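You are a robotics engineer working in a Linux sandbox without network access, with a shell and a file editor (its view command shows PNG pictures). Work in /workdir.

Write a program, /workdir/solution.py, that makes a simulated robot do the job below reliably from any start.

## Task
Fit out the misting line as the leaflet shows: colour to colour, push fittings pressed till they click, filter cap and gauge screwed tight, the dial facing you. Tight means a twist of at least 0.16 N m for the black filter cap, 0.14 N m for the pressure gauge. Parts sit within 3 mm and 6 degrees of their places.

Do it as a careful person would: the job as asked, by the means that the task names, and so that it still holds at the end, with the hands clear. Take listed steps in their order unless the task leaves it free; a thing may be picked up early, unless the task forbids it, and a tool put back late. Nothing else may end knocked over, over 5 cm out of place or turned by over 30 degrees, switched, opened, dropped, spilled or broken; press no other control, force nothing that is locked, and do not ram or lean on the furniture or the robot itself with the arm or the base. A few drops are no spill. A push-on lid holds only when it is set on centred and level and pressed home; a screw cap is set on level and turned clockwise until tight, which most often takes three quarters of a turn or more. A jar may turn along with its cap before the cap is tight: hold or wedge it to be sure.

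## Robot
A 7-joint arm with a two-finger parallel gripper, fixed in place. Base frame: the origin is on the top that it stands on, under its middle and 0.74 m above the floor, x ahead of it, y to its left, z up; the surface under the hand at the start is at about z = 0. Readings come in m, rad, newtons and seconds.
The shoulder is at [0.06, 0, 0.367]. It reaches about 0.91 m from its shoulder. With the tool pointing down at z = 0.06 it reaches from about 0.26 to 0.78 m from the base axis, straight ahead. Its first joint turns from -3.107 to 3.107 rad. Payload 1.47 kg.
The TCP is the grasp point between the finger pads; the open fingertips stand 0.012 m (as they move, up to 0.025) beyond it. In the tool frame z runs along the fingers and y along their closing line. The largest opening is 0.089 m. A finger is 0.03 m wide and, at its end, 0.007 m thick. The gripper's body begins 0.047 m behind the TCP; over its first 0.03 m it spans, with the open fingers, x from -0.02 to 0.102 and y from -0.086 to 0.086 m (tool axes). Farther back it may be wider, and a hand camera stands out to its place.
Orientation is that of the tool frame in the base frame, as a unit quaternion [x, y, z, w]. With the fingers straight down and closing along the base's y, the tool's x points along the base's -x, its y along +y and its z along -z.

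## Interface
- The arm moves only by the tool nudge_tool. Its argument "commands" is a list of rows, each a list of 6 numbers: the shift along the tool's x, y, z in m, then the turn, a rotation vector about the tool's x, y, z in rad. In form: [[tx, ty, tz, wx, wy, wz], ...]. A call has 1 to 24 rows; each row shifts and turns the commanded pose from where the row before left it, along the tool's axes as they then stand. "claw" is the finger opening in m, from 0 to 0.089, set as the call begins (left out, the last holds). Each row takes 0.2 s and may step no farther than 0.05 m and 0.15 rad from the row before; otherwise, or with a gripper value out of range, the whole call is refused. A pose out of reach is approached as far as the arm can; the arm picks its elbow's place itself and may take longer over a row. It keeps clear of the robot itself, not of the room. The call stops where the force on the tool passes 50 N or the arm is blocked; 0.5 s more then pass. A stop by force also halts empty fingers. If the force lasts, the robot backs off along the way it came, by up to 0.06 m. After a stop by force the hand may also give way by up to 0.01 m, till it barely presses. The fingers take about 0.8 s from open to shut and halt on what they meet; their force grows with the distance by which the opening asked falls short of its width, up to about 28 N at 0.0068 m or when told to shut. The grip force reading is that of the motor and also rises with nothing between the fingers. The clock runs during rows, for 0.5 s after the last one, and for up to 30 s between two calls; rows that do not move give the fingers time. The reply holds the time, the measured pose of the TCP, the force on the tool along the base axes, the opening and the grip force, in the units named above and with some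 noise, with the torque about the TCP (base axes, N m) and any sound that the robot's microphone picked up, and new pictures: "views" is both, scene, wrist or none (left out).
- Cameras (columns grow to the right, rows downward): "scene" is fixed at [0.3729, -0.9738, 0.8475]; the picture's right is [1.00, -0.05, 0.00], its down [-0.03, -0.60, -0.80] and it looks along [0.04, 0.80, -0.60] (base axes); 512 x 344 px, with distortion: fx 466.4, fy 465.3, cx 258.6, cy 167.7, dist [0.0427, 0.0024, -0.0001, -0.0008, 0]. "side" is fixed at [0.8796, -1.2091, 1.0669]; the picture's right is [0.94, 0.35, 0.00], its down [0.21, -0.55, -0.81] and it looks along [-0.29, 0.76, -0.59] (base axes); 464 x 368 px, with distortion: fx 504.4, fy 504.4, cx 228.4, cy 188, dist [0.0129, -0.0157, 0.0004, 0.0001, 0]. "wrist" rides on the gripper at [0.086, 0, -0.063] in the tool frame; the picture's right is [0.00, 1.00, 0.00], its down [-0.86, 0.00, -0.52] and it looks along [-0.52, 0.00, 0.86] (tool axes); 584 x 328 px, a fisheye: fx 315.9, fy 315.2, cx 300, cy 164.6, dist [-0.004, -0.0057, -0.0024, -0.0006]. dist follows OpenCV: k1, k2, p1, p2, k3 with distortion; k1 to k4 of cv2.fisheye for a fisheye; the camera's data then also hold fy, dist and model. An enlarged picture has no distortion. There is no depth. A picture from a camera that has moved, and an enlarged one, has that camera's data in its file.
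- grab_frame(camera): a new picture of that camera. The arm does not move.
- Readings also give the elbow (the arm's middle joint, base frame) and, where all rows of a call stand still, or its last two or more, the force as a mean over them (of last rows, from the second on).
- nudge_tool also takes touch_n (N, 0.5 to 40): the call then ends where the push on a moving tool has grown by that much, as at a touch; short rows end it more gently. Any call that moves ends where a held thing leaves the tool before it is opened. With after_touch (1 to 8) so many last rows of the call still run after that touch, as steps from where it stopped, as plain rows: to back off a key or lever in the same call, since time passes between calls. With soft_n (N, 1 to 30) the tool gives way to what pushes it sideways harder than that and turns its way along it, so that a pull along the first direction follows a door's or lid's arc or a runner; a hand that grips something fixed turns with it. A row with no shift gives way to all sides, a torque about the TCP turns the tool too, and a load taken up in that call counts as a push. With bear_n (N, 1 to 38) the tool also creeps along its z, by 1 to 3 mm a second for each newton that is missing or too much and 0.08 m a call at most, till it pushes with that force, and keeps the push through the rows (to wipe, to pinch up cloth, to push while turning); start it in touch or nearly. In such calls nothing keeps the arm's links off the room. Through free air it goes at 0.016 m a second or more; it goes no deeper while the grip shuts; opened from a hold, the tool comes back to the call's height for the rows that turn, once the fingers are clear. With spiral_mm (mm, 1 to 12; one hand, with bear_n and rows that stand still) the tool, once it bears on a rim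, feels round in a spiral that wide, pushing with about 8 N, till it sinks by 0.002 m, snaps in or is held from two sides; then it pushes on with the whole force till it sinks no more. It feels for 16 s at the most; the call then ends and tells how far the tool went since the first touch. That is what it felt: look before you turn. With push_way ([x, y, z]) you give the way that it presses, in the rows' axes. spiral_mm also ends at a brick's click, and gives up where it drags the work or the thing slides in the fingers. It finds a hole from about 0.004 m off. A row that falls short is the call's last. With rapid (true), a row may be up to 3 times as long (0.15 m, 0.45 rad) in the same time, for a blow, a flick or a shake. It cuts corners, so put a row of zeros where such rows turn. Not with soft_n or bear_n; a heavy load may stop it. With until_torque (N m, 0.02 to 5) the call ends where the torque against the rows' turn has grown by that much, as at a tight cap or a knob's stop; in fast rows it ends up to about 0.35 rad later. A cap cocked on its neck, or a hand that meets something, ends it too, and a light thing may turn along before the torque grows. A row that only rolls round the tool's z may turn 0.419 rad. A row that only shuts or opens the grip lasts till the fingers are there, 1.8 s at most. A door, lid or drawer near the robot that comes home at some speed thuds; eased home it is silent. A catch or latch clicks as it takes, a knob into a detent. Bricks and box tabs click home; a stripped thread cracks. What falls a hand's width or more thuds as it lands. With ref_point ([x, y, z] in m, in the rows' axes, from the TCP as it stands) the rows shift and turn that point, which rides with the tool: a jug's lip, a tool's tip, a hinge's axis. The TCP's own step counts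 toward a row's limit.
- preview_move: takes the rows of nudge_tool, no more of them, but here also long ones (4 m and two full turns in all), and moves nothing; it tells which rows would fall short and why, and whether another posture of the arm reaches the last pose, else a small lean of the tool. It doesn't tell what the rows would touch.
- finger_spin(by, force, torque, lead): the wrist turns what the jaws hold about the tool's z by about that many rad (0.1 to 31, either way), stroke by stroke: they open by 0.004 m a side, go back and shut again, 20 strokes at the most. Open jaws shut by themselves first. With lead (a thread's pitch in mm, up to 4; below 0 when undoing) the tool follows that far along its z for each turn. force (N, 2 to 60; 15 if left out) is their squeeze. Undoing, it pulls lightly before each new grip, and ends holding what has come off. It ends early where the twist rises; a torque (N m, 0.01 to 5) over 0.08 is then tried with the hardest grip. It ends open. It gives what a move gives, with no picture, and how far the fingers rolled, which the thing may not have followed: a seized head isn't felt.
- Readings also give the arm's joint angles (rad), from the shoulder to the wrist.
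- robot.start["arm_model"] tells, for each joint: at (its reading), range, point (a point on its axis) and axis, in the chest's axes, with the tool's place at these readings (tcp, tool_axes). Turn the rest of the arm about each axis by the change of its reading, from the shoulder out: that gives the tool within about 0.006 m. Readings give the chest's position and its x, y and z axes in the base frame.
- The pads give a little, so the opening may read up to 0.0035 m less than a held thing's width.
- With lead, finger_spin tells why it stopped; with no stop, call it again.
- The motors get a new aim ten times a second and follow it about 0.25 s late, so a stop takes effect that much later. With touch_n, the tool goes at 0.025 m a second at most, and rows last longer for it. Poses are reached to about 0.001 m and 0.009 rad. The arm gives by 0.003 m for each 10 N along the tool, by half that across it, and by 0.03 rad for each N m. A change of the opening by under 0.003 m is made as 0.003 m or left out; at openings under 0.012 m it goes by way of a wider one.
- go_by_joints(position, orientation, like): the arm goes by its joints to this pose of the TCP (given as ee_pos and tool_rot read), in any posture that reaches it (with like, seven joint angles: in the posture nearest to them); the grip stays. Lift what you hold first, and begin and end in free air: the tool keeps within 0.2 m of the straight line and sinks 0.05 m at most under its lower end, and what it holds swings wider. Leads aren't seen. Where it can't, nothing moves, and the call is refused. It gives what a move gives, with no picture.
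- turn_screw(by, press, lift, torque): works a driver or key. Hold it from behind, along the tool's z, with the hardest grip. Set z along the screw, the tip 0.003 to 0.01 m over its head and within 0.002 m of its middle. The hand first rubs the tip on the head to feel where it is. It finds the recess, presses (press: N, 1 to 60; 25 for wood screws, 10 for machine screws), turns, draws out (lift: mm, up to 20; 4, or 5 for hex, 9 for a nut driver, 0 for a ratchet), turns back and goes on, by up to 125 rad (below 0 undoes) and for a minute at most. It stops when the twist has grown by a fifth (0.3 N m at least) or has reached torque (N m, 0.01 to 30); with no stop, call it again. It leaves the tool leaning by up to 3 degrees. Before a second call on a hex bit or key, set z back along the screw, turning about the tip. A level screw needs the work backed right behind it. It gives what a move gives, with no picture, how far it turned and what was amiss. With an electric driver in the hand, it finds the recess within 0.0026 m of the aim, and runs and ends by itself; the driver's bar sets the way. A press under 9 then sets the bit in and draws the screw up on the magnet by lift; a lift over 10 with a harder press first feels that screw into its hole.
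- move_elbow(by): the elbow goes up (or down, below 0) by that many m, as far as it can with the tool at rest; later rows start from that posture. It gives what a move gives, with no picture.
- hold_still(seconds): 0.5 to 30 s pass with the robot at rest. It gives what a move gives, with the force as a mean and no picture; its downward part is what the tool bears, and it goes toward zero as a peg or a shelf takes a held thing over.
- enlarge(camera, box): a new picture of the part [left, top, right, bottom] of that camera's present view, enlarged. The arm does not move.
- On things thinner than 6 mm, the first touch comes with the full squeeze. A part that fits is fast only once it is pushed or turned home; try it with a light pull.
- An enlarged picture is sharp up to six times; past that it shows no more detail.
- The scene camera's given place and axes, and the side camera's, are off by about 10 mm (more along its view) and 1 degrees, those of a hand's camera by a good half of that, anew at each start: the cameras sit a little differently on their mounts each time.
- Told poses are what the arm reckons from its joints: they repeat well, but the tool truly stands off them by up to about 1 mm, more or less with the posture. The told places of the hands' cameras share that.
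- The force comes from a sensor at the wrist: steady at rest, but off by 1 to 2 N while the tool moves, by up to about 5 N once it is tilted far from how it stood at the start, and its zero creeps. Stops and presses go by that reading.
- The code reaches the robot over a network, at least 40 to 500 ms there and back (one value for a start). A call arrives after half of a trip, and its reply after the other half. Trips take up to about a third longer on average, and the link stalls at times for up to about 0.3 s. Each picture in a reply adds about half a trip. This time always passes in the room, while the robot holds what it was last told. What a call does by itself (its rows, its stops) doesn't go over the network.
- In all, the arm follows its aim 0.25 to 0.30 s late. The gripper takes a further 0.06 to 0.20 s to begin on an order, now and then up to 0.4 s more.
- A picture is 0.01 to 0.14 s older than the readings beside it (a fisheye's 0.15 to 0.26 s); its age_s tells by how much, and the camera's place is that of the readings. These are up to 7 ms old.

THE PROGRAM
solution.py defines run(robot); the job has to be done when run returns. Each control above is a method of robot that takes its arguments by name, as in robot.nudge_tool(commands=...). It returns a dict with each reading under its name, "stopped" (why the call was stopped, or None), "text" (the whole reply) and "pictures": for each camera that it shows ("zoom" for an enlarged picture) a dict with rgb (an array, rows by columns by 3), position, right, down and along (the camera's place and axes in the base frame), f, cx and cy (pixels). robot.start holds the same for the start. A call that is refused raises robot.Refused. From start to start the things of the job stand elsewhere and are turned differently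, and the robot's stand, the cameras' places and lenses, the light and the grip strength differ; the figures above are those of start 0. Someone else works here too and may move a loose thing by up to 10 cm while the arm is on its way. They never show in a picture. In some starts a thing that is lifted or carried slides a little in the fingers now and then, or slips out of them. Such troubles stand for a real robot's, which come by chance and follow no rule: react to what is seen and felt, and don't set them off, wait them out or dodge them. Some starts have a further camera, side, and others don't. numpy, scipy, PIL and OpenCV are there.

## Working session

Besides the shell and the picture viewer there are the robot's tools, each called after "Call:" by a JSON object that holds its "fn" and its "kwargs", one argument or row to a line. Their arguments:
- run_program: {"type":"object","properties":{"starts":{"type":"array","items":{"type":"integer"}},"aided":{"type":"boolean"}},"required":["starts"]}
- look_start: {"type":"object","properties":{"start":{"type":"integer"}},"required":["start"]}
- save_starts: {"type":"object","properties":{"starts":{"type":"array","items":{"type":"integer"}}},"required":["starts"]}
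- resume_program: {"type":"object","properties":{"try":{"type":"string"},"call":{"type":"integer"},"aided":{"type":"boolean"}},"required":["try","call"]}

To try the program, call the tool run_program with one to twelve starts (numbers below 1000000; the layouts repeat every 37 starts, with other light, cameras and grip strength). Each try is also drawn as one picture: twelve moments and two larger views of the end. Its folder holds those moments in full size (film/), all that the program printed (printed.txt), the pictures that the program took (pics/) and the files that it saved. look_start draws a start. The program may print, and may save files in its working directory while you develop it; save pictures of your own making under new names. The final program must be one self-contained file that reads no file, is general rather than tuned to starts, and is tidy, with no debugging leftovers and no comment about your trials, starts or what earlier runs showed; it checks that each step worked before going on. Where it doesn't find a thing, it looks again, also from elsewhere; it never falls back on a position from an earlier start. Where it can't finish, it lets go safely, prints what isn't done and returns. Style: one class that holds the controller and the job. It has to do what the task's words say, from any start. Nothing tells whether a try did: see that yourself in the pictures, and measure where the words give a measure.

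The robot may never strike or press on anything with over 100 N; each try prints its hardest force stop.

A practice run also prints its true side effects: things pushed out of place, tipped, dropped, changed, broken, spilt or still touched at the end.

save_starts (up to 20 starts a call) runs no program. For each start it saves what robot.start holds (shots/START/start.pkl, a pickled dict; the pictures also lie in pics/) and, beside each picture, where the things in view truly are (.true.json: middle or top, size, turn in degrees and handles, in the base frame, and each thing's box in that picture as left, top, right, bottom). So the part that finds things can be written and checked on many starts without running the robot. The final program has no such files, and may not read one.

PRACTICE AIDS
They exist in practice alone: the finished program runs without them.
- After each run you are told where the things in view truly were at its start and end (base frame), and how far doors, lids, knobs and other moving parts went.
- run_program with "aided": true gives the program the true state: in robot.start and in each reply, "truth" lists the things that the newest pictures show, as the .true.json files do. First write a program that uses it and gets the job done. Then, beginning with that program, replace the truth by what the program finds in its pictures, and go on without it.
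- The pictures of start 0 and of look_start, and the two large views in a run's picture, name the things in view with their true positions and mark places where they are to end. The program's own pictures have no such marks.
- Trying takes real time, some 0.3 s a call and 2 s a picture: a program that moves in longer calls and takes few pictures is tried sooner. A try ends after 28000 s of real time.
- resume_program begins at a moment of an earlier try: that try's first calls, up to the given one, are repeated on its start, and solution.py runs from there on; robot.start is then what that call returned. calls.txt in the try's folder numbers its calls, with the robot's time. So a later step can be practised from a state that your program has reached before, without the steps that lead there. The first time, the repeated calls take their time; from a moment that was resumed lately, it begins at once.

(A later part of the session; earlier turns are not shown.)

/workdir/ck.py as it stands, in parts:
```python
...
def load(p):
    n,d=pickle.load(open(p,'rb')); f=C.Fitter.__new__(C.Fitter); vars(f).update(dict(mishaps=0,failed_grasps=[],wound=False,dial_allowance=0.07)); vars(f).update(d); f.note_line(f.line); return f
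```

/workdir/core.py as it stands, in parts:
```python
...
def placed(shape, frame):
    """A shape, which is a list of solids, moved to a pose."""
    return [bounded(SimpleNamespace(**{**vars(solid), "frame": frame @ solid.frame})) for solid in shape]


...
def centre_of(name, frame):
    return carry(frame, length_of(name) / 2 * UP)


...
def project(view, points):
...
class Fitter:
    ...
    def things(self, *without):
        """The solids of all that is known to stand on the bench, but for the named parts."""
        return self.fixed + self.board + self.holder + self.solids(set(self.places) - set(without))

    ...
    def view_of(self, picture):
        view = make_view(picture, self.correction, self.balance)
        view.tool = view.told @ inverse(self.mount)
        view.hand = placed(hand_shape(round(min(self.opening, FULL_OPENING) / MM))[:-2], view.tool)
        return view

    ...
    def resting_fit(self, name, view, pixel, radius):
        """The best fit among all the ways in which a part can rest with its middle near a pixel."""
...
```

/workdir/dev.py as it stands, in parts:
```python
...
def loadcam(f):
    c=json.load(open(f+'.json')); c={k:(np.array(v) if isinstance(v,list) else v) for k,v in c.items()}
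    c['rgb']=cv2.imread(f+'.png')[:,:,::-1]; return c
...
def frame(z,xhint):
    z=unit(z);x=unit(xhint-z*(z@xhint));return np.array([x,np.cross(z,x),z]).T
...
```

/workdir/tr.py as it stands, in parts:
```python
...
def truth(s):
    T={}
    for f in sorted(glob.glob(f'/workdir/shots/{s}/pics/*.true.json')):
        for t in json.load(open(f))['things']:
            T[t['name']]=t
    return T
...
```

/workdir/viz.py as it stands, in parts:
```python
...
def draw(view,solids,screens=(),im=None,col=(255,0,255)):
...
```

```bash
cd /workdir && cat > t21.py <<'P'
import sys,time,cv2; from ck import *; from core import *; from dev import loadcam; from viz import draw; import tr
f=load('runs/025_start7/ck_gauge.pkl'); T=tr.truth(7)['pressure gauge']; c=np.array(T['centre']); print(T)
ims=[]
for n in (51,68,74,79,83,256,262,270):
    v=f.view_of(loadcam('runs/025_start7/pics/%03d_zoom'%n)); t=time.time()
    fit=f.resting_fit('gauge',v,project(v,c+[0.005,0.006,0]),0.025)
    print(n,'%.2f'%fit.merit,(centre_of('gauge',fit.frame)-c)*1000,fit.frame[:3,2],fit.frame[:3,0],'%.1fs'%(time.time()-t))
    ims.append(cv2.resize(draw(v,placed(SHAPES['gauge'],fit.frame),f.things('gauge')+v.hand),(330,330)))
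cv2.imwrite('v/a.png',np.vstack([np.hstack(ims[:4]),np.hstack(ims[4:])]))
P
python3 t21.py
```

```text
{'name': 'pressure gauge', 'centre': [0.231, 0.089, 0.017], 'size': [0.044, 0.02, 0.07], 'yaw': -54.0, 'tilt': 105, 'foot_top_z': [-0.002, 0.037], 'box': [417, -128, 478, -69]}Traceback (most recent call last):
  File "/workdir/t21.py", line 5, in <module>
    v=f.view_of(loadcam('runs/025_start7/pics/%03d_zoom'%n)); t=time.time()
                ~~~~~~~^^^^^^^^^^^^^^^^^^^^^^^^^^^^^^^^^^^^
  File "/workdir/dev.py", line 8, in loadcam
    c=json.load(open(f+'.json')); c={k:(np.array(v) if isinstance(v,list) else v) for k,v in c.items()}
                ~~~~^^^^^^^^^^^
FileNotFoundError: [Errno 2] No such file or directory: 'runs/025_start7/pics/051_zoom.json'
```

View /workdir/v/a.png

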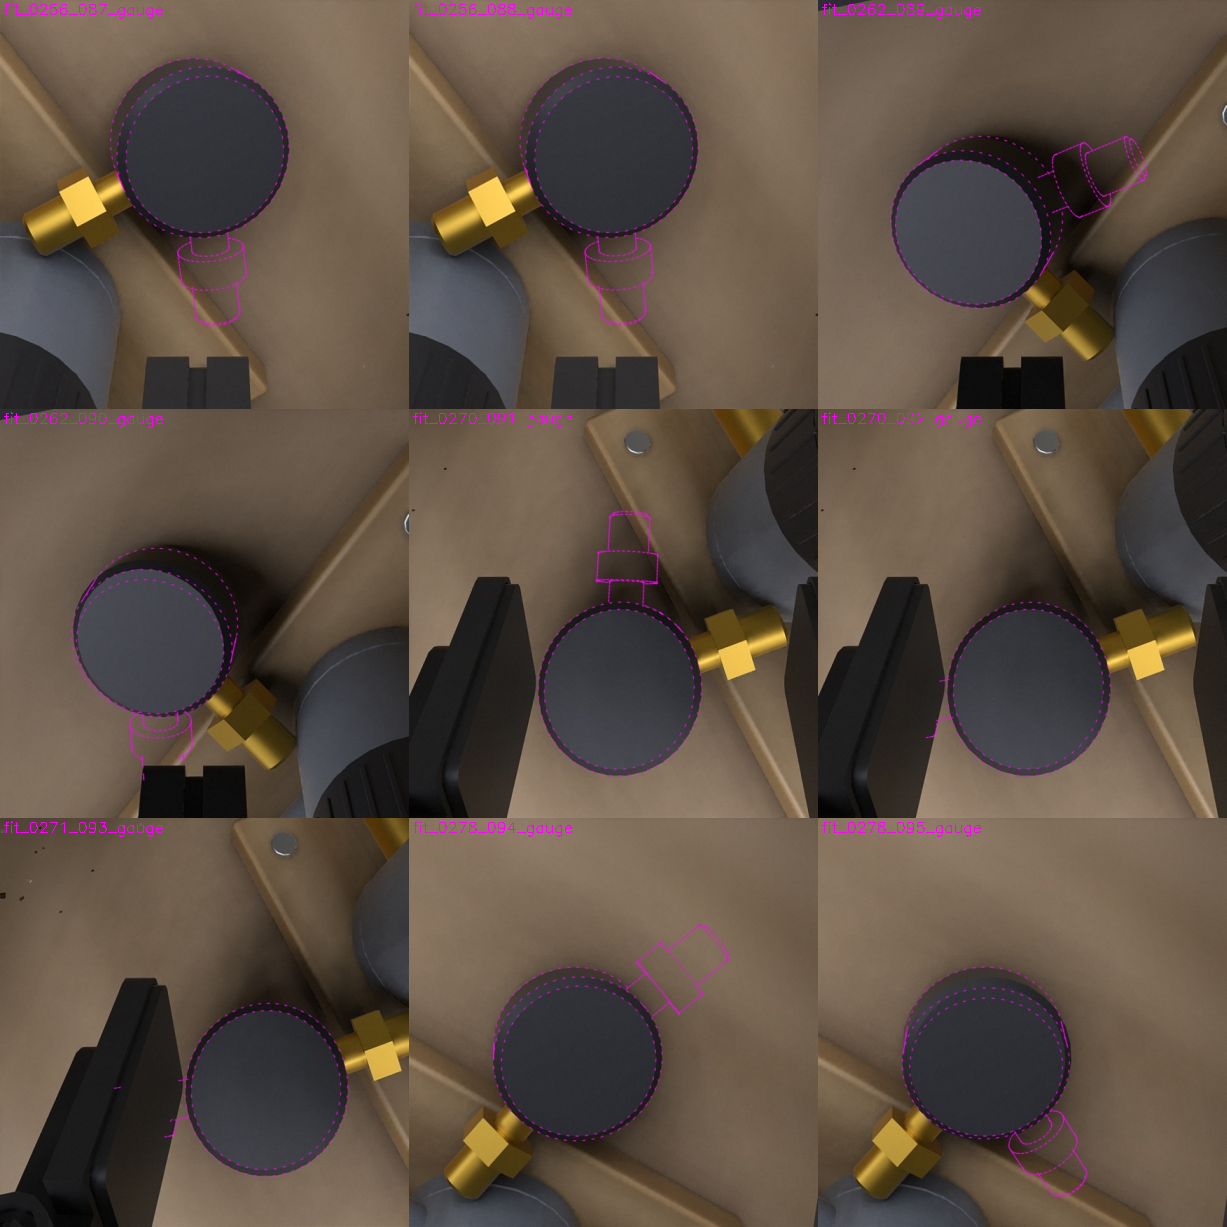

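```bash
cd /workdir && ls runs/025_start7/pics/*zoom.png | sed 's/.*\///; s/_zoom.png//' | tr '\n' ' '; grep enlarge runs/025_start7/log.txt | awk '{printf "%s ",$1}'
```

```text
020 025 028 033 037 043 048 052 058 059 060 062 063 065 066 067 068 070 071 073 074 076 077 084 085 087 092 093 098 103 110 116 130 132 135 137 176 184 190 193 195 197 297 304 312 313 321 331 332 341 345 350 357 365 366 374 381 390 391 398 402 #17 #21 #24 #28 #31 #36 #40 #44 #49 #50 #51 #52 #53 #54 #55 #56 #57 #58 #59 #60 #61 #62 #63 #68 #69 #70 #74 #75 #79 #83 #89 #94 #105 #107 #109 #111 #146 #153 #159 #161 #163 #165 #256 #262 #270 #271 #278 #288 #289 #297 #301 #305 #312 #320 #321 #328 #335 #343 #344 #351 #355 
```

```bash
cd /workdir && sed -i 's/(51,68,74,79,83,256,262,270)/(60,84,92,98,103,297,304,312)/' t21.py && python3 t21.py
```

```text
{'name': 'pressure gauge', 'centre': [0.231, 0.089, 0.017], 'size': [0.044, 0.02, 0.07], 'yaw': -54.0, 'tilt': 105, 'foot_top_z': [-0.002, 0.037], 'box': [417, -128, 478, -69]}
60 0.83 [-1.3957 -0.9599 -0.9914] [-0.7838 -0.565  -0.2578] [-0.1769 -0.1948  0.9648] 2.2s
84 0.70 [-3.9947 -1.1906 -0.035 ] [-0.7825 -0.5656 -0.2602] [-0.1792 -0.1956  0.9642] 2.3s
92 0.78 [-2.8445 -0.552  -0.8578] [-0.7815 -0.5671 -0.26  ] [-0.1772 -0.1977  0.9641] 2.3s
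98 0.39 [-5.6878  5.8376 -1.0322] [-0.8687 -0.3955 -0.2983] [-0.3789  0.1425  0.9144] 2.4s
103 0.81 [-2.4476  1.4827 -0.4282] [-0.7831 -0.5624 -0.2653] [-0.1761 -0.2086  0.962 ] 2.3s
297 0.88 [-0.6138 -0.7806  0.9344] [-0.7826 -0.5577 -0.2765] [-0.1905 -0.2083  0.9593] 2.4s
304 0.69 [-0.5688 -1.4313  1.0198] [-0.7616 -0.594  -0.2591] [-0.1003 -0.287   0.9527] 2.3s
312 0.82 [ -4.4693 -19.8209  -8.3559] [-0.5261  0.8504  0.0038] [-0.0943 -0.0628  0.9936] 1.6s
```

View /workdir/v/a.png

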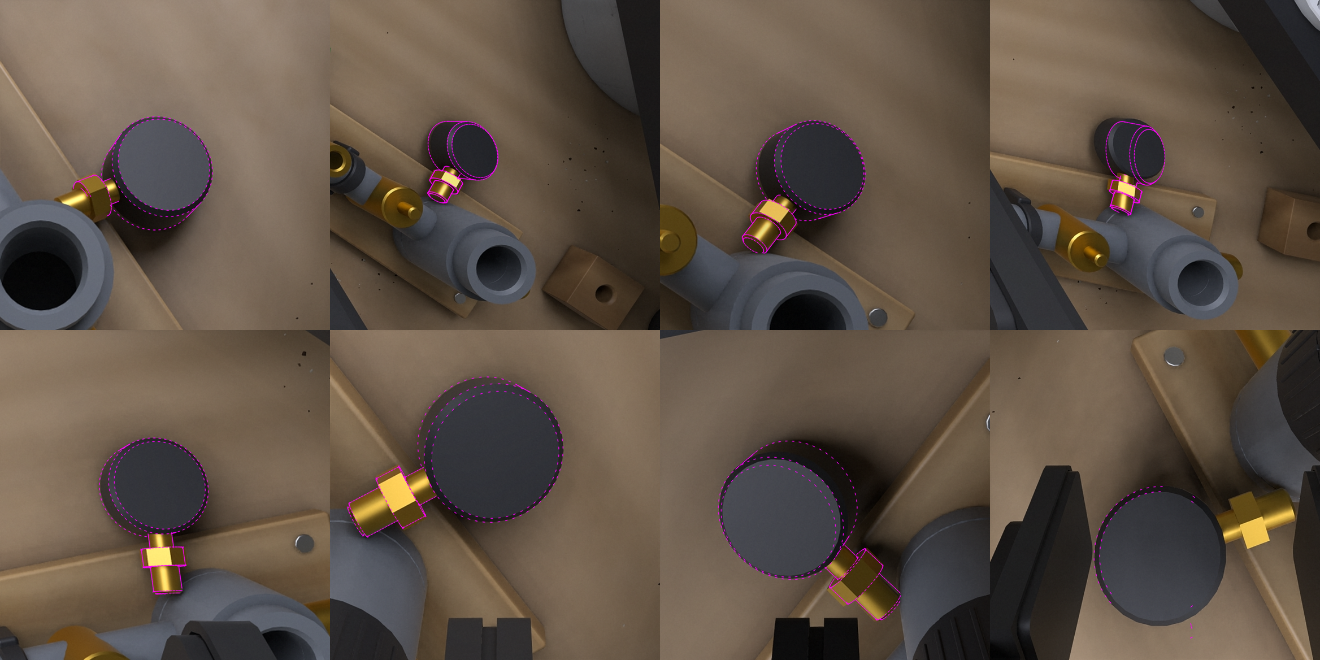

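Call:
{"fn": "run_program", "kwargs": {
  "starts": [4,7,9,8],
  "aided": true
}}

```text
start 4: the program ran to its end; ended at 2489 s after 1518 calls; force stops 0; side effects: none; picture: runs/026_start4/film.png
truly, at the start (base frame, m): filter screen middle [0.253, -0.126, 0.033], turned -72.0 degrees; black filter cap middle [0.349, 0.152, 0.016], turned 25.0 degrees; pressure gauge middle [0.506, 0.114, 0.01], turned 54.0 degrees; red tap knob middle [0.214, 0.223, 0.013], turned 90.0 degrees; white bung middle [0.304, 0.28, 0.013], turned -140.0 degrees; blue riser middle [0.438, 0.064, 0.046], turned -44.0 degrees; yellow riser middle [0.474, 0.029, 0.056], turned -44.0 degrees; green riser middle [0.402, 0.098, 0.066], turned -44.0 degrees; blue check valve middle [0.703, -0.15, 0.013], turned 35.0 degrees; yellow check valve middle [0.577, 0.035, 0.013], turned 157.0 degrees; green check valve middle [0.611, -0.088, 0.013], turned -137.0 degrees; blue mist nozzle middle [0.401, -0.151, 0.009], turned 116.0 degrees; yellow mist nozzle middle [0.663, -0.38, 0.009], turned -32.0 degrees; green mist nozzle middle [0.455, -0.265, 0.009], turned -34.0 degrees
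truly, at the end (base frame, m): filter screen middle [0.26, 0.069, 0.055], turned 138.0 degrees; black filter cap middle [0.26, 0.069, 0.079], turned -80.0 degrees; pressure gauge middle [0.352, -0.023, 0.089], turned -41.0 degrees; red tap knob middle [0.306, 0.023, 0.071], turned -1.0 degrees; white bung middle [0.511, -0.182, 0.068], turned 145.0 degrees; blue riser middle [0.398, -0.069, 0.09], turned -73.0 degrees; yellow riser middle [0.437, -0.107, 0.1], turned -59.0 degrees; green riser middle [0.476, -0.146, 0.11], turned -87.0 degrees; blue check valve middle [0.398, -0.069, 0.135], turned 44.0 degrees; yellow check valve middle [0.437, -0.107, 0.155], turned 43.0 degrees; green check valve middle [0.476, -0.146, 0.175], turned -90.0 degrees; blue mist nozzle middle [0.398, -0.069, 0.16], turned 34.0 degrees; yellow mist nozzle middle [0.522, -0.429, 0.016], turned 68.0 degrees; green mist nozzle middle [0.455, -0.265, 0.009], turned -34.0 degrees
blue nozzle: there is no room for the fingers
blue nozzle: it had to be slid out into the open
yellow nozzle: it has slipped out of the fingers
yellow nozzle: it has come off its base
yellow nozzle: it doesn't go in
yellow nozzle: it doesn't go in
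yellow nozzle: it doesn't go in
yellow nozzle: it doesn't go in
yellow nozzle: a pose is out of reach
yellow nozzle: there is no place to put it down
yellow nozzle: there is no place to put it down
yellow nozzle: there is no place to put it down
yellow nozzle: there is no place to put it down
yellow nozzle: there is no place to put it down
LEFT ['yellow nozzle']
real 2428 robot 2204 calls 1516

start 7: the program ran to its end; ended at 1064 s after 786 calls; force stops 0; side effects: none; picture: runs/026_start7/film.png
truly, at the start (base frame, m): filter screen middle [0.332, 0.22, 0.033], turned 171.0 degrees; black filter cap middle [0.067, 0.269, 0.016], turned -8.0 degrees; pressure gauge middle [0.231, 0.089, 0.017], turned -54.0 degrees; red tap knob middle [0.39, 0.275, 0.013], turned -59.0 degrees; white bung middle [0.344, 0.406, 0.013], turned 107.0 degrees; blue riser middle [0.462, 0.124, 0.046], turned -38.0 degrees; yellow riser middle [0.501, 0.093, 0.056], turned -38.0 degrees; green riser middle [0.423, 0.155, 0.066], turned -38.0 degrees; blue check valve middle [0.494, 0.212, 0.013], turned 116.0 degrees; yellow check valve middle [0.616, -0.238, 0.013], turned 137.0 degrees; green check valve middle [0.646, 0.043, 0.013], turned 133.0 degrees; blue mist nozzle middle [0.63, -0.015, 0.009], turned -47.0 degrees; yellow mist nozzle middle [0.38, -0.132, 0.009], turned -54.0 degrees; green mist nozzle middle [0.319, -0.006, 0.009], turned 70.0 degrees; riser holder middle [0.493, 0.099, 0.011], turned -38.0 degrees
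truly, at the end (base frame, m): filter screen middle [0.26, 0.14, 0.055], turned 22.0 degrees; black filter cap middle [0.26, 0.14, 0.079], turned -70.0 degrees; pressure gauge middle [0.231, 0.089, 0.017], turned -54.0 degrees; red tap knob middle [0.39, 0.275, 0.013], turned -59.0 degrees; white bung middle [0.344, 0.406, 0.013], turned 107.0 degrees; blue riser middle [0.462, 0.124, 0.046], turned -38.0 degrees; yellow riser middle [0.501, 0.093, 0.056], turned -38.0 degrees; green riser middle [0.423, 0.155, 0.066], turned -38.0 degrees; blue check valve middle [0.494, 0.212, 0.013], turned 116.0 degrees; yellow check valve middle [0.616, -0.238, 0.013], turned 137.0 degrees; green check valve middle [0.646, 0.043, 0.013], turned 133.0 degrees; blue mist nozzle middle [0.63, -0.015, 0.009], turned -47.0 degrees; yellow mist nozzle middle [0.38, -0.132, 0.009], turned -54.0 degrees; green mist nozzle middle [0.319, -0.006, 0.009], turned 70.0 degrees; bung holder middle [0.14, 0.211, 0.01], turned -45.0 degrees; riser holder middle [0.493, 0.099, 0.011], turned -38.0 degrees
gauge: there is no room for the fingers
gauge: the arm refuses the way
gauge: the arm refuses the way
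gauge: the arm refuses the way
gauge: the arm refuses the way
gauge: the arm refuses the way
gauge: the arm refuses the way
gauge: the arm refuses the way
gauge: the arm refuses the way
gauge: the arm refuses the way
gauge: the arm refuses the way
gauge: the arm refuses the way
LEFT ['gauge']
real 988 robot 786 calls 608

start 9: the program ran to its end; ended at 4602 s after 2788 calls; force stops 0; side effects: none; picture: runs/026_start9/film.png
truly, at the start (base frame, m): filter screen middle [0.237, 0.373, 0.033], turned 5.0 degrees; black filter cap middle [0.121, 0.35, 0.016], turned 174.0 degrees; pressure gauge middle [0.287, 0.195, 0.014], turned 14.0 degrees; red tap knob middle [0.229, 0.053, 0.013], turned 110.0 degrees; white bung middle [0.178, 0.301, 0.013], turned 52.0 degrees; blue riser middle [0.361, 0.248, 0.046], turned -41.0 degrees; yellow riser middle [0.399, 0.216, 0.056], turned -41.0 degrees; green riser middle [0.323, 0.281, 0.066], turned -41.0 degrees; blue check valve middle [0.426, -0.154, 0.013], turned 162.0 degrees; yellow check valve middle [0.512, 0.008, 0.013], turned 131.0 degrees; green check valve middle [0.398, 0.081, 0.013], turned -34.0 degrees; blue mist nozzle middle [0.621, -0.03, 0.009], turned -70.0 degrees; yellow mist nozzle middle [0.567, 0.028, 0.009], turned 126.0 degrees; green mist nozzle middle [0.564, 0.177, 0.009], turned -44.0 degrees
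truly, at the end (base frame, m): filter screen middle [0.19, 0.211, 0.055], turned -101.0 degrees; black filter cap middle [0.19, 0.211, 0.079], turned -76.0 degrees; pressure gauge middle [0.281, 0.119, 0.089], turned -39.0 degrees; red tap knob middle [0.235, 0.165, 0.071], turned -160.0 degrees; white bung middle [0.44, -0.04, 0.067], turned -34.0 degrees; blue riser middle [0.327, 0.073, 0.09], turned -115.0 degrees; yellow riser middle [0.366, 0.034, 0.1], turned -72.0 degrees; green riser middle [0.405, -0.005, 0.11], turned -85.0 degrees; blue check valve middle [0.327, 0.073, 0.135], turned 90.0 degrees; yellow check valve middle [0.366, 0.034, 0.155], turned 44.0 degrees; green check valve middle [0.405, -0.005, 0.175], turned -13.0 degrees; blue mist nozzle middle [0.327, 0.073, 0.16], turned 65.0 degrees; yellow mist nozzle middle [0.448, -0.228, 0.009], turned 20.0 degrees; green mist nozzle middle [0.564, 0.177, 0.009], turned -44.0 degrees
gauge: its dial doesn't face the front
gauge: its dial doesn't face the front
blue nozzle: it has slipped out of the fingers
yellow nozzle: it doesn't go in
yellow nozzle: it doesn't go in
yellow nozzle: it doesn't go in
yellow nozzle: it doesn't go in
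yellow nozzle: it has slipped out of the fingers
yellow nozzle: it doesn't go in
yellow nozzle: it doesn't go in
yellow nozzle: it doesn't go in
yellow nozzle: it doesn't go in
LEFT ['yellow nozzle']
real 4398 robot 4026 calls 2786

start 8: the program ran to its end; ended at 2469 s after 1716 calls; force stops 0; side effects: none; picture: runs/026_start8/film.png
truly, at the start (base frame, m): filter screen middle [0.363, 0.132, 0.033], turned -165.0 degrees; black filter cap middle [0.334, 0.213, 0.016], turned 57.0 degrees; pressure gauge middle [0.315, 0.019, 0.021], turned 101.0 degrees; red tap knob middle [0.137, 0.299, 0.013], turned -147.0 degrees; white bung middle [0.352, 0.355, 0.013], turned -111.0 degrees; blue riser middle [0.47, 0.129, 0.046], turned -47.0 degrees; yellow riser middle [0.504, 0.093, 0.056], turned -47.0 degrees; green riser middle [0.436, 0.166, 0.066], turned -47.0 degrees; blue check valve middle [0.669, -0.018, 0.013], turned -8.0 degrees; yellow check valve middle [0.575, -0.181, 0.013], turned 25.0 degrees; green check valve middle [0.367, -0.14, 0.013], turned -41.0 degrees; blue mist nozzle middle [0.686, -0.105, 0.009], turned 120.0 degrees; yellow mist nozzle middle [0.426, -0.198, 0.009], turned 164.0 degrees; green mist nozzle middle [0.573, -0.047, 0.009], turned -120.0 degrees; riser holder middle [0.497, 0.1, 0.011], turned -47.0 degrees
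truly, at the end (base frame, m): filter screen middle [0.26, 0.14, 0.055], turned -75.0 degrees; black filter cap middle [0.26, 0.14, 0.079], turned 42.0 degrees; pressure gauge middle [0.352, 0.048, 0.089], turned -131.0 degrees; red tap knob middle [0.306, 0.094, 0.071], turned 108.0 degrees; white bung middle [0.511, -0.111, 0.068], turned -156.0 degrees; blue riser middle [0.398, 0.002, 0.09], turned -61.0 degrees; yellow riser middle [0.437, -0.037, 0.1], turned -62.0 degrees; green riser middle [0.476, -0.076, 0.11], turned -90.0 degrees; blue check valve middle [0.398, 0.002, 0.135], turned -135.0 degrees; yellow check valve middle [0.437, -0.037, 0.155], turned 43.0 degrees; green check valve middle [0.476, -0.076, 0.175], turned -120.0 degrees; blue mist nozzle middle [0.398, 0.002, 0.16], turned 53.0 degrees; yellow mist nozzle middle [0.474, -0.3, 0.009], turned -160.0 degrees; green mist nozzle middle [0.573, -0.047, 0.009], turned -120.0 degrees; riser holder middle [0.497, 0.1, 0.011], turned -47.0 degrees
cap: it is not where it was
yellow nozzle: it doesn't go in
yellow nozzle: it doesn't go in
LEFT ['yellow nozzle']
real 2490 robot 2184 calls 1716
```

```bash
cd /workdir; python3 lv.py 26 8 '> fit yellow nozzle' 120 | cut -c1-150
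```

```text
> fit yellow nozzle
> fetch yellow nozzle
> pick yellow nozzle
#1014 n {claw: 0.03,[still]} [396.8  0.6 218.3] F [1.5,0.23,-0.5] op32.
#1015 n {[0,0,-20]} [396.6  1. 238.1] F [1.4,0.5,-0.7] op32.
#1016 J [ 428. -102.  424.5] F [1.0,0.2,-0.3] op32.
#1017 J [ 426. -198.5 177.6] F [1.4,0.5,-0.6] op32.
#1018 n {[0.2,0.5,99.6]} [ 425.8 -199.  78.6] F [0.8,0.2,-0.6] op32.
fit yellow nozzle m0.86 [ 441.2 -202.8  9. ] [-0.96 0.27 -0.00]
#1021 n {t6,[-0.1,-0.5,20.6]} [ 425.4 -198.4  58. ] F [1.4,0.4,-0.6] op32.
#1022 n {t6,[0.4,0,30]} [ 426.3 -198.3  28.1] F [1.3,0.6,-0.3] op32.
#1023 n {t6,[-0.2,0.2,0.1]} [ 426.3 -198.2  28.2] F [1.4,0.7,-0.2] op32.
#1024 n {t6,[-0.2,0.2,0.1]} [ 425.3 -198.6  28.2] F [1.5,0.2,-0.4] op32.
#1025 n {claw: 0.0,[still]} [ 425.3 -198.6  28.2] F [1.41,0.46,-0.37] op18.
#1026 n {t15,[0.1,-0.1,-30]} [ 425.9 -198.9  58.1] F [1.0,0.4,-0.6] op18.
fit yellow nozzle m0.76 [ 440.8 -203.5  37.9] [-0.96 0.27 0.00]
> set_in yellow nozzle
> present yellow nozzle
> layovers yellow nozzle
> put_down
#1028 n {[0,-0.2,-120]} [ 425.4 -199.3 178. ] F [1.5,0.5,0.0] op18.
#1029 J [ 475.3 -296.9 178.3] F [1.7,0.6,-0.3] op18.
#1030 n {[-11,0.3,98.8]} [ 473.4 -297.2  80.3] F [1.3,0.1,0.0] op18.
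fit yellow nozzle m0.76 [ 488.6 -306.3  61.8] [-0.86 0.49 -0.09]
#1032 n {t5,[-4.1,-0.9,48.2]} [ 475. -297.  31.5] F [1.6,0.1,0.5] op18.
#1033 n {t2,[-0.2,0,1.5]} [ 474.5 -296.7  30.5] F [1.5,0.0,0.2] op18.
#1034 n {t2,[-0.2,0,1.5]} [ 474.6 -296.9  28.2] F [1.2,-0.2,0.3] op18.
#1035 n {t2,[-0.2,0,1.5]} [ 474.6 -296.9  28. ] F [1.2,-0.3,0.2] op18. STOP
#1036 n {claw: 0.03,[still]} [ 474.6 -296.9  27.9] F [1.19,-0.18,0.24] op32.
#1037 n {t8,[4.2,0,-39.8]} [ 475. -296.8  68.2] F [1.2,0.1,0.2] op32.
> fetch yellow nozzle
> pick yellow nozzle
#1038 n {claw: 0.03,[still]} [ 475. -296.8  68.2] F [1.32,0.21,0.1] op32.
#1039 n {[12.7,0.1,-119.3]} [ 474.5 -296.8 188.1] F [1.5,0.5,0.0] op32.
#1040 J [ 474.2 -296.6 177.8] F [1.1,0.4,-0.2] op32.
#1041 n {[-10.2,0.2,98.9]} [ 474.3 -297.  79.3] F [1.4,0.0,0.1] op32.
fit yellow nozzle m0.72 [ 491.6 -305.   9.7] [-0.86 0.49 -0.09]
fit yellow nozzle m0.89 [ 491.8 -305.2  9. ] [-0.86 0.49 -0.00]
#1044 n {t6,[1.2,-1.6,20,-1,-104,2]} [ 477.5 -296.9  60. ] F [0.8,0.3,-0.3] op32.
#1045 n {t6,[0.7,0,30.5]} [ 478. -297.2  29.2] F [0.9,0.0,0.0] op32.
#1046 n {claw: 0.0,[still]} [ 477.9 -297.2  29.2] F [0.89,0.08,0.13] op17.7
#1047 n {t15,[-0.1,0,-30]} [ 477.5 -297.3  59.2] F [1.0,0.3,-0.5] op17.7
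fit yellow nozzle m0.76 [ 490.9 -305.7  38.1] [-0.86  0.51  0.00]
> set_in yellow nozzle
> present yellow nozzle
> layovers yellow nozzle
> put_down
#1049 n {[-0.5,0.1,-120]} [ 478. -296.9 179.3] F [1.1,0.2,-0.4] op17.7
#1050 J [ 474.9 -296.7 179.9] F [1.7,0.2,0.1] op17.7
#1051 n {[-10.9,0.4,99.2]} [ 473.6 -296.3  80.5] F [1.5,0.0,-0.1] op17.7
fit yellow nozzle m0.75 [ 489. -305.9  61.2] [-0.86 0.49 -0.10]
#1053 n {t5,[-4.2,0,47.2]} [ 474.4 -297.4  32.8] F [1.8,0.2,0.0] op17.7
#1054 n {t2,[-0.2,0,1.5]} [ 474.2 -297.2  31.9] F [1.6,0.3,-0.1] op17.7
#1055 n {t2,[-0.2,0,1.5]} [ 474.2 -297.4  30.6] F [1.5,0.2,0.4] op17.7
#1056 n {t2,[-0.2,0,1.5]} [ 474.7 -297.4  29.1] F [1.3,0.0,0.8] op17.7
#1057 n {claw: 0.03,[still]} [ 474.7 -297.4  28.6] F [1.46,0.27,0.56] op32.
#1058 n {t8,[4.3,0,-39.8]} [ 474.5 -297.6  69. ] F [1.3,0.1,-0.3] op32.
> fetch yellow nozzle
> pick yellow nozzle
#1059 n {claw: 0.03,[still]} [ 474.5 -297.6  68.9] F [1.27,0.04,-0.15] op32.
#1060 n {[12.9,0.1,-119.3]} [ 474.5 -297.4 189.2] F [1.4,-0.2,0.0] op32.
#1061 J [ 474.7 -297.3 178.4] F [1.1,-0.1,-0.1] op32.
#1062 n {[-10.6,0.1,99.5]} [ 474.3 -297.7  77.8] F [1.4,0.2,0.2] op32.
fit yellow nozzle m0.70 [ 489.6 -309.9  9.6] [-0.86 0.48 -0.1 ]
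fit yellow nozzle m0.91 [ 489.8 -310.1  9. ] [-0.87 0.49 -0.00]
#1065 n {t6,[1.7,3.1,18.6,-1,-102,-8]} [ 475.7 -301.9  60.2] F [1.4,0.2,-0.6] op32.
#1066 n {t6,[0.3,0.1,30.7]} [ 476.2 -302.  29.3] F [1.1,0.3,-0.2] op32.
#1067 n {claw: 0.0,[still]} [ 476.2 -302.  29.4] F [0.98,0.16,0.14] op17.7
#1068 n {t15,[0,0.1,-30]} [ 476.2 -301.9  59.2] F [1.2,0.6,-0.3] op17.7
fit yellow nozzle m0.77 [ 489.2 -310.  38.2] [-0.86 0.49 0.00]
> set_in yellow nozzle
> present yellow nozzle
> layovers yellow nozzle
> put_down
#1070 n {[0.1,0.2,-120]} [ 476.3 -301.3 179.7] F [1.0,0.2,-0.4] op17.7
#1071 J [ 474.7 -296.8 180.4] F [1.5,-0.1,-0.1] op17.7
#1072 n {[-10.2,0.2,99.8]} [ 475.5 -297.4  79.9] F [1.4,0.1,0.1] op17.7
fit yellow nozzle m0.76 [ 490.6 -306.5  60.5] [-0.86 0.49 -0.09]
#1074 n {t5,[-5.6,0,46.4]} [ 475. -297.6  32.8] F [1.6,0.1,0.2] op17.7
#1075 n {t2,[-0.2,0,1.5]} [ 475.2 -297.5  31.6] F [1.1,0.1,0.1] op17.7
#1076 n {t2,[-0.2,0,1.5]} [ 475. -297.4  29.9] F [1.4,0.3,0.4] op17.7
#1077 n {t2,[-0.2,0,1.5]} [ 475. -297.5  29.3] F [1.7,0.2,0.5] op17.7
#1078 n {claw: 0.03,[still]} [ 474.7 -297.2  29.1] F [1.31,0.24,0.55] op32.
#1079 n {t8,[4.1,0,-39.8]} [ 474.5 -297.3  68.3] F [1.4,0.3,0.0] op32.
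> fetch yellow nozzle
> pick yellow nozzle
#1080 n {claw: 0.03,[still]} [ 474.6 -297.3  68.2] F [1.4,0.21,0.05] op32.
#1081 n {[12.2,0,-119.4]} [ 474.2 -296.  188.9] F [1.5,0.4,0.4] op32.
#1082 J [ 474.8 -296.9 178.8] F [1.2,0.3,0.0] op32.
#1083 n {[-9.5,0.3,99.9]} [ 474.1 -297.9  78. ] F [1.5,-0.2,0.1] op32.
fit yellow nozzle m0.73 [ 491.7 -306.2  9.6] [-0.86  0.50 -0.08]
fit yellow nozzle m0.90 [ 491.9 -306.4  9. ] [-0.86 0.50 -0.00]
#1086 n {t6,[1.9,-1.7,18.8,3,-92,13]} [ 478.5 -297.8  59.4] F [1.2,0.2,0.0] op32.
#1087 n {t6,[-0.1,0.7,29.9]} [ 478.1 -298.3  30.1] F [1.0,0.5,-0.2] op32.
#1088 n {t6,[0,0,0.3]} [ 477.6 -298.2  29. ] F [1.1,0.6,-0.5] op32.
#1089 n {t6,[0.2,-0.1,-0.2]} [ 477.8 -298.3  29.1] F [1.3,0.6,-0.3] op32.
#1090 n {claw: 0.0,[still]} [ 477.6 -298.3  30. ] F [1.16,0.74,-0.11] op18.
#1091 n {t15,[0,-0.1,-30]} [ 478. -298.1  59.5] F [0.9,0.7,-0.8] op18.
fit yellow nozzle m0.77 [ 491.3 -306.6  37.6] [-0.86 0.50 0.00]
> set_in yellow nozzle
> present yellow nozzle
> layovers yellow nozzle
> put_down
#1093 n {[-0.1,-0.2,-120]} [ 477.7 -298.  180.1] F [1.2,0.5,-0.1] op18.
#1094 J [ 475.4 -296.8 180.9] F [1.6,0.5,0.1] op18.
#1095 n {[-11.1,0.3,99.5]} [ 474.2 -296.7  80.8] F [1.4,-0.3,0.6] op18.
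fit yellow nozzle m0.76 [ 489.3 -306.2  60.6] [-0.86 0.49 -0.09]
#1097 n {t5,[-4.4,-0.2,46.7]} [ 474.1 -297.1  34.3] F [1.5,0.0,0.0] op18.
#1098 n {t2,[-0.2,0,1.5]} [ 474.1 -297.1  32.9] F [1.5,-0.1,0.0] op18.
#1099 n {t2,[-0.2,0,1.5]} [ 474. -297.  31.3] F [1.3,-0.2,0.0] op18.
#1100 n {t2,[-0.2,0,1.5]} [ 474.2 -297.2  29.9] F [1.4,0.2,0.4] op18. STOP
#1101 n {claw: 0.03,[still]} [ 474.2 -297.2  29.8] F [1.39,0.13,0.07] op32.
#1102 n {t8,[4,0.2,-39.8]} [ 474.2 -296.9  70.6] F [1.4,0.2,-0.1] op32.
> fetch yellow nozzle
> pick yellow nozzle
#1103 n {claw: 0.03,[still]} [ 474.3 -296.9  70.4] F [1.44,0.18,-0.07] op32.
#1104 n {[12.3,0.5,-119.4]} [ 473.9 -297.4 190.5] F [1.2,0.3,-0.5] op32.
#1105 J [ 474.3 -297.2 178.5] F [1.0,-0.1,0.2] op32.
#1106 n {[-9.9,0.3,99.7]} [ 473.7 -297.4  78. ] F [1.8,0.1,0.3] op32.
fit yellow nozzle m0.72 [ 491.9 -305.1  9.4] [-0.86 0.49 -0.09]
```

```bash
cd /workdir && for s in 4 8 9; do echo == $s; grep -E "^line" runs/026_start$s/log.txt | cut -c1-100; awk '/> fit gauge/{p=1} /RESULT gauge/{p=0} p' runs/026_start$s/log.txt | grep -E "fit gauge|> (sight_dial|loosen|face_dial|screw_in|regrip|put_down|press)|^!" | cut -c1-90 | uniq -c | tr '\n' '|' | sed 's/  */ /g'; echo; done
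```

```text
== 4
line [ 0.3986 -0.0682  0.0007] -44.92092415215298 missing [] cap [1 1 0]; gauge [ 2  1 -1]; knob [ 0
 1 > fit gauge| 1 fit gauge m0.78 [477.3 134.6 9.1] [ 0.808 -0.589 0. ]| 1 fit gauge m0.82 [477.5 134.8 10.2] [ 0.803 -0.596 -0.024]| 1 fit gauge m0.83 [478. 134.6 10. ] [ 0.807 -0.59 -0.014]| 1 fit gauge m0.95 [477.9 134.2 10.8] [ 0.806 -0.591 -0.015]| 1 fit gauge m0.91 [477.3 134.7 40.7] [ 0.808 -0.589 -0.013]| 1 fit gauge m0.85 [351.7 -25.3 83.9] [0.025 0.044 0.999]| 1 fit gauge m0.85 [354.2 -22.8 77.4] [-0.005 0.004 1. ]| 1 > screw_in gauge| 1 > sight_dial| 1 fit gauge m0.69 [352.6 -22.2 58.4] [-0.003 0.001 1. ]| 1 > face_dial| 1 > loosen gauge| 4 > regrip gauge -2.9| 1 > press gauge 6| 1 > sight_dial| 1 fit gauge m0.62 [352.5 -22.2 54.5] [-0.004 -0.001 1. ]|
== 8
line [ 0.3981  0.0016 -0.0003] -45.12070899350813 missing [] screen [ 0 -1  0]; cap [ 0 -2  0]; knob
 1 > fit gauge| 1 fit gauge m0.72 [280.7 11.9 19.8] [0.984 0.178 0.009]| 1 fit gauge m0.60 [281.4 11.4 12.5] [0.97 0.183 0.162]| 1 fit gauge m0.79 [279.9 11.3 20. ] [0.98 0.199 0.004]| 1 fit gauge m0.72 [280.1 11.4 16.9] [0.975 0.192 0.112]| 1 fit gauge m0.82 [280.1 12.3 20.7] [0.981 0.195 0.005]| 1 fit gauge m0.54 [287. 20.2 -5.1] [0.831 0.027 0.556]| 1 fit gauge m0.75 [280.3 12.9 49.9] [0.982 0.19 0.004]| 1 > put_down| 1 fit gauge m0.77 [ 554.5 -371.5 59.4] [-0.759 0.651 -0.004]| 1 fit gauge m0.87 [ 554.6 -371.5 9.2] [-0.759 0.651 -0.012]| 1 fit gauge m0.79 [ 554.9 -371.7 9.1] [-0.758 0.653 -0.013]| 1 fit gauge m0.79 [ 554.9 -371.7 8.9] [-0.753 0.658 -0.008]| 1 fit gauge m0.92 [ 555.1 -371.9 9.8] [-0.759 0.651 -0.02 ]| 1 fit gauge m0.90 [ 555.4 -372.4 39.7] [-0.761 0.648 -0.027]| 1 fit gauge m0.80 [352.1 46.8 84.2] [-0.003 0.002 1. ]| 1 fit gauge m0.77 [352.4 46.9 77.4] [-0.004 0.001 1. ]|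 1 > screw_in gauge| 1 > sight_dial| 1 fit gauge m0.69 [351.7 47.7 57.1] [-0.001 -0.001 1. ]| 1 > face_dial| 1 > loosen gauge| 4 > regrip gauge -2.9| 1 > press gauge 6| 1 > sight_dial| 1 fit gauge m0.42 [353.1 49.9 53.1] [-0.005 -0.001 1. ]|
== 9
line [0.3278 0.0731 0.0004] -44.908272027714304 missing [] screen [1 0 0]; cap [1 0 0]; gauge [1 1 0
 1 > fit gauge| 1 fit gauge m0.80 [276.2 228.7 6.6] [ 0.32 -0.925 0.205]| 1 fit gauge m0.81 [276.1 228.9 6.3] [ 0.32 -0.926 0.201]| 1 fit gauge m0.91 [276.2 227.9 6.7] [ 0.321 -0.925 0.205]| 1 fit gauge m0.87 [276.1 227.8 7.2] [ 0.321 -0.924 0.208]| 1 fit gauge m0.90 [276.2 228.2 36.9] [ 0.321 -0.926 0.201]| 1 fit gauge m0.69 [282.2 119.5 84.6] [-0.005 -0.001 1. ]| 1 fit gauge m0.69 [282.2 119.2 77.5] [-0.006 -0.002 1. ]| 1 > screw_in gauge| 1 > sight_dial| 1 fit gauge m0.77 [281.4 118.5 58. ] [-0.006 0.006 1. ]| 1 > face_dial| 1 > loosen gauge| 4 > regrip gauge -2.9| 1 > press gauge 6| 1 > sight_dial| 1 fit gauge m0.67 [281.7 118.4 53.9] [-0.005 0.005 1. ]| 1 ! fasten its dial doesn't face the front| 1 > screw_in gauge| 1 > sight_dial| 1 fit gauge m0.66 [281.5 118.4 54.2] [-0.006 0.007 1. ]| 1 > face_dial| 1 > loosen gauge| 4 > regrip gauge 2.9| 4 > regrip gauge -2.9| 1 > press gauge 6| 1 > sight_dial| 1 fit gauge m0.59 [281.6 118.5 54. ] [-0.007 0.003 1. ]| 1 ! fasten its dial doesn't face the front| 1 > screw_in gauge| 1 > sight_dial| 1 fit gauge m0.58 [281.8 118.5 54.1] [-0.009 0.004 1. ]| 1 > face_dial| 1 > loosen gauge| 4 > regrip gauge 2.9| 4 > regrip gauge -2.9| 1 > press gauge 6| 1 > sight_dial| 1 fit gauge m0.57 [281.5 118.6 54. ] [-0.008 0.003 1. ]|
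```

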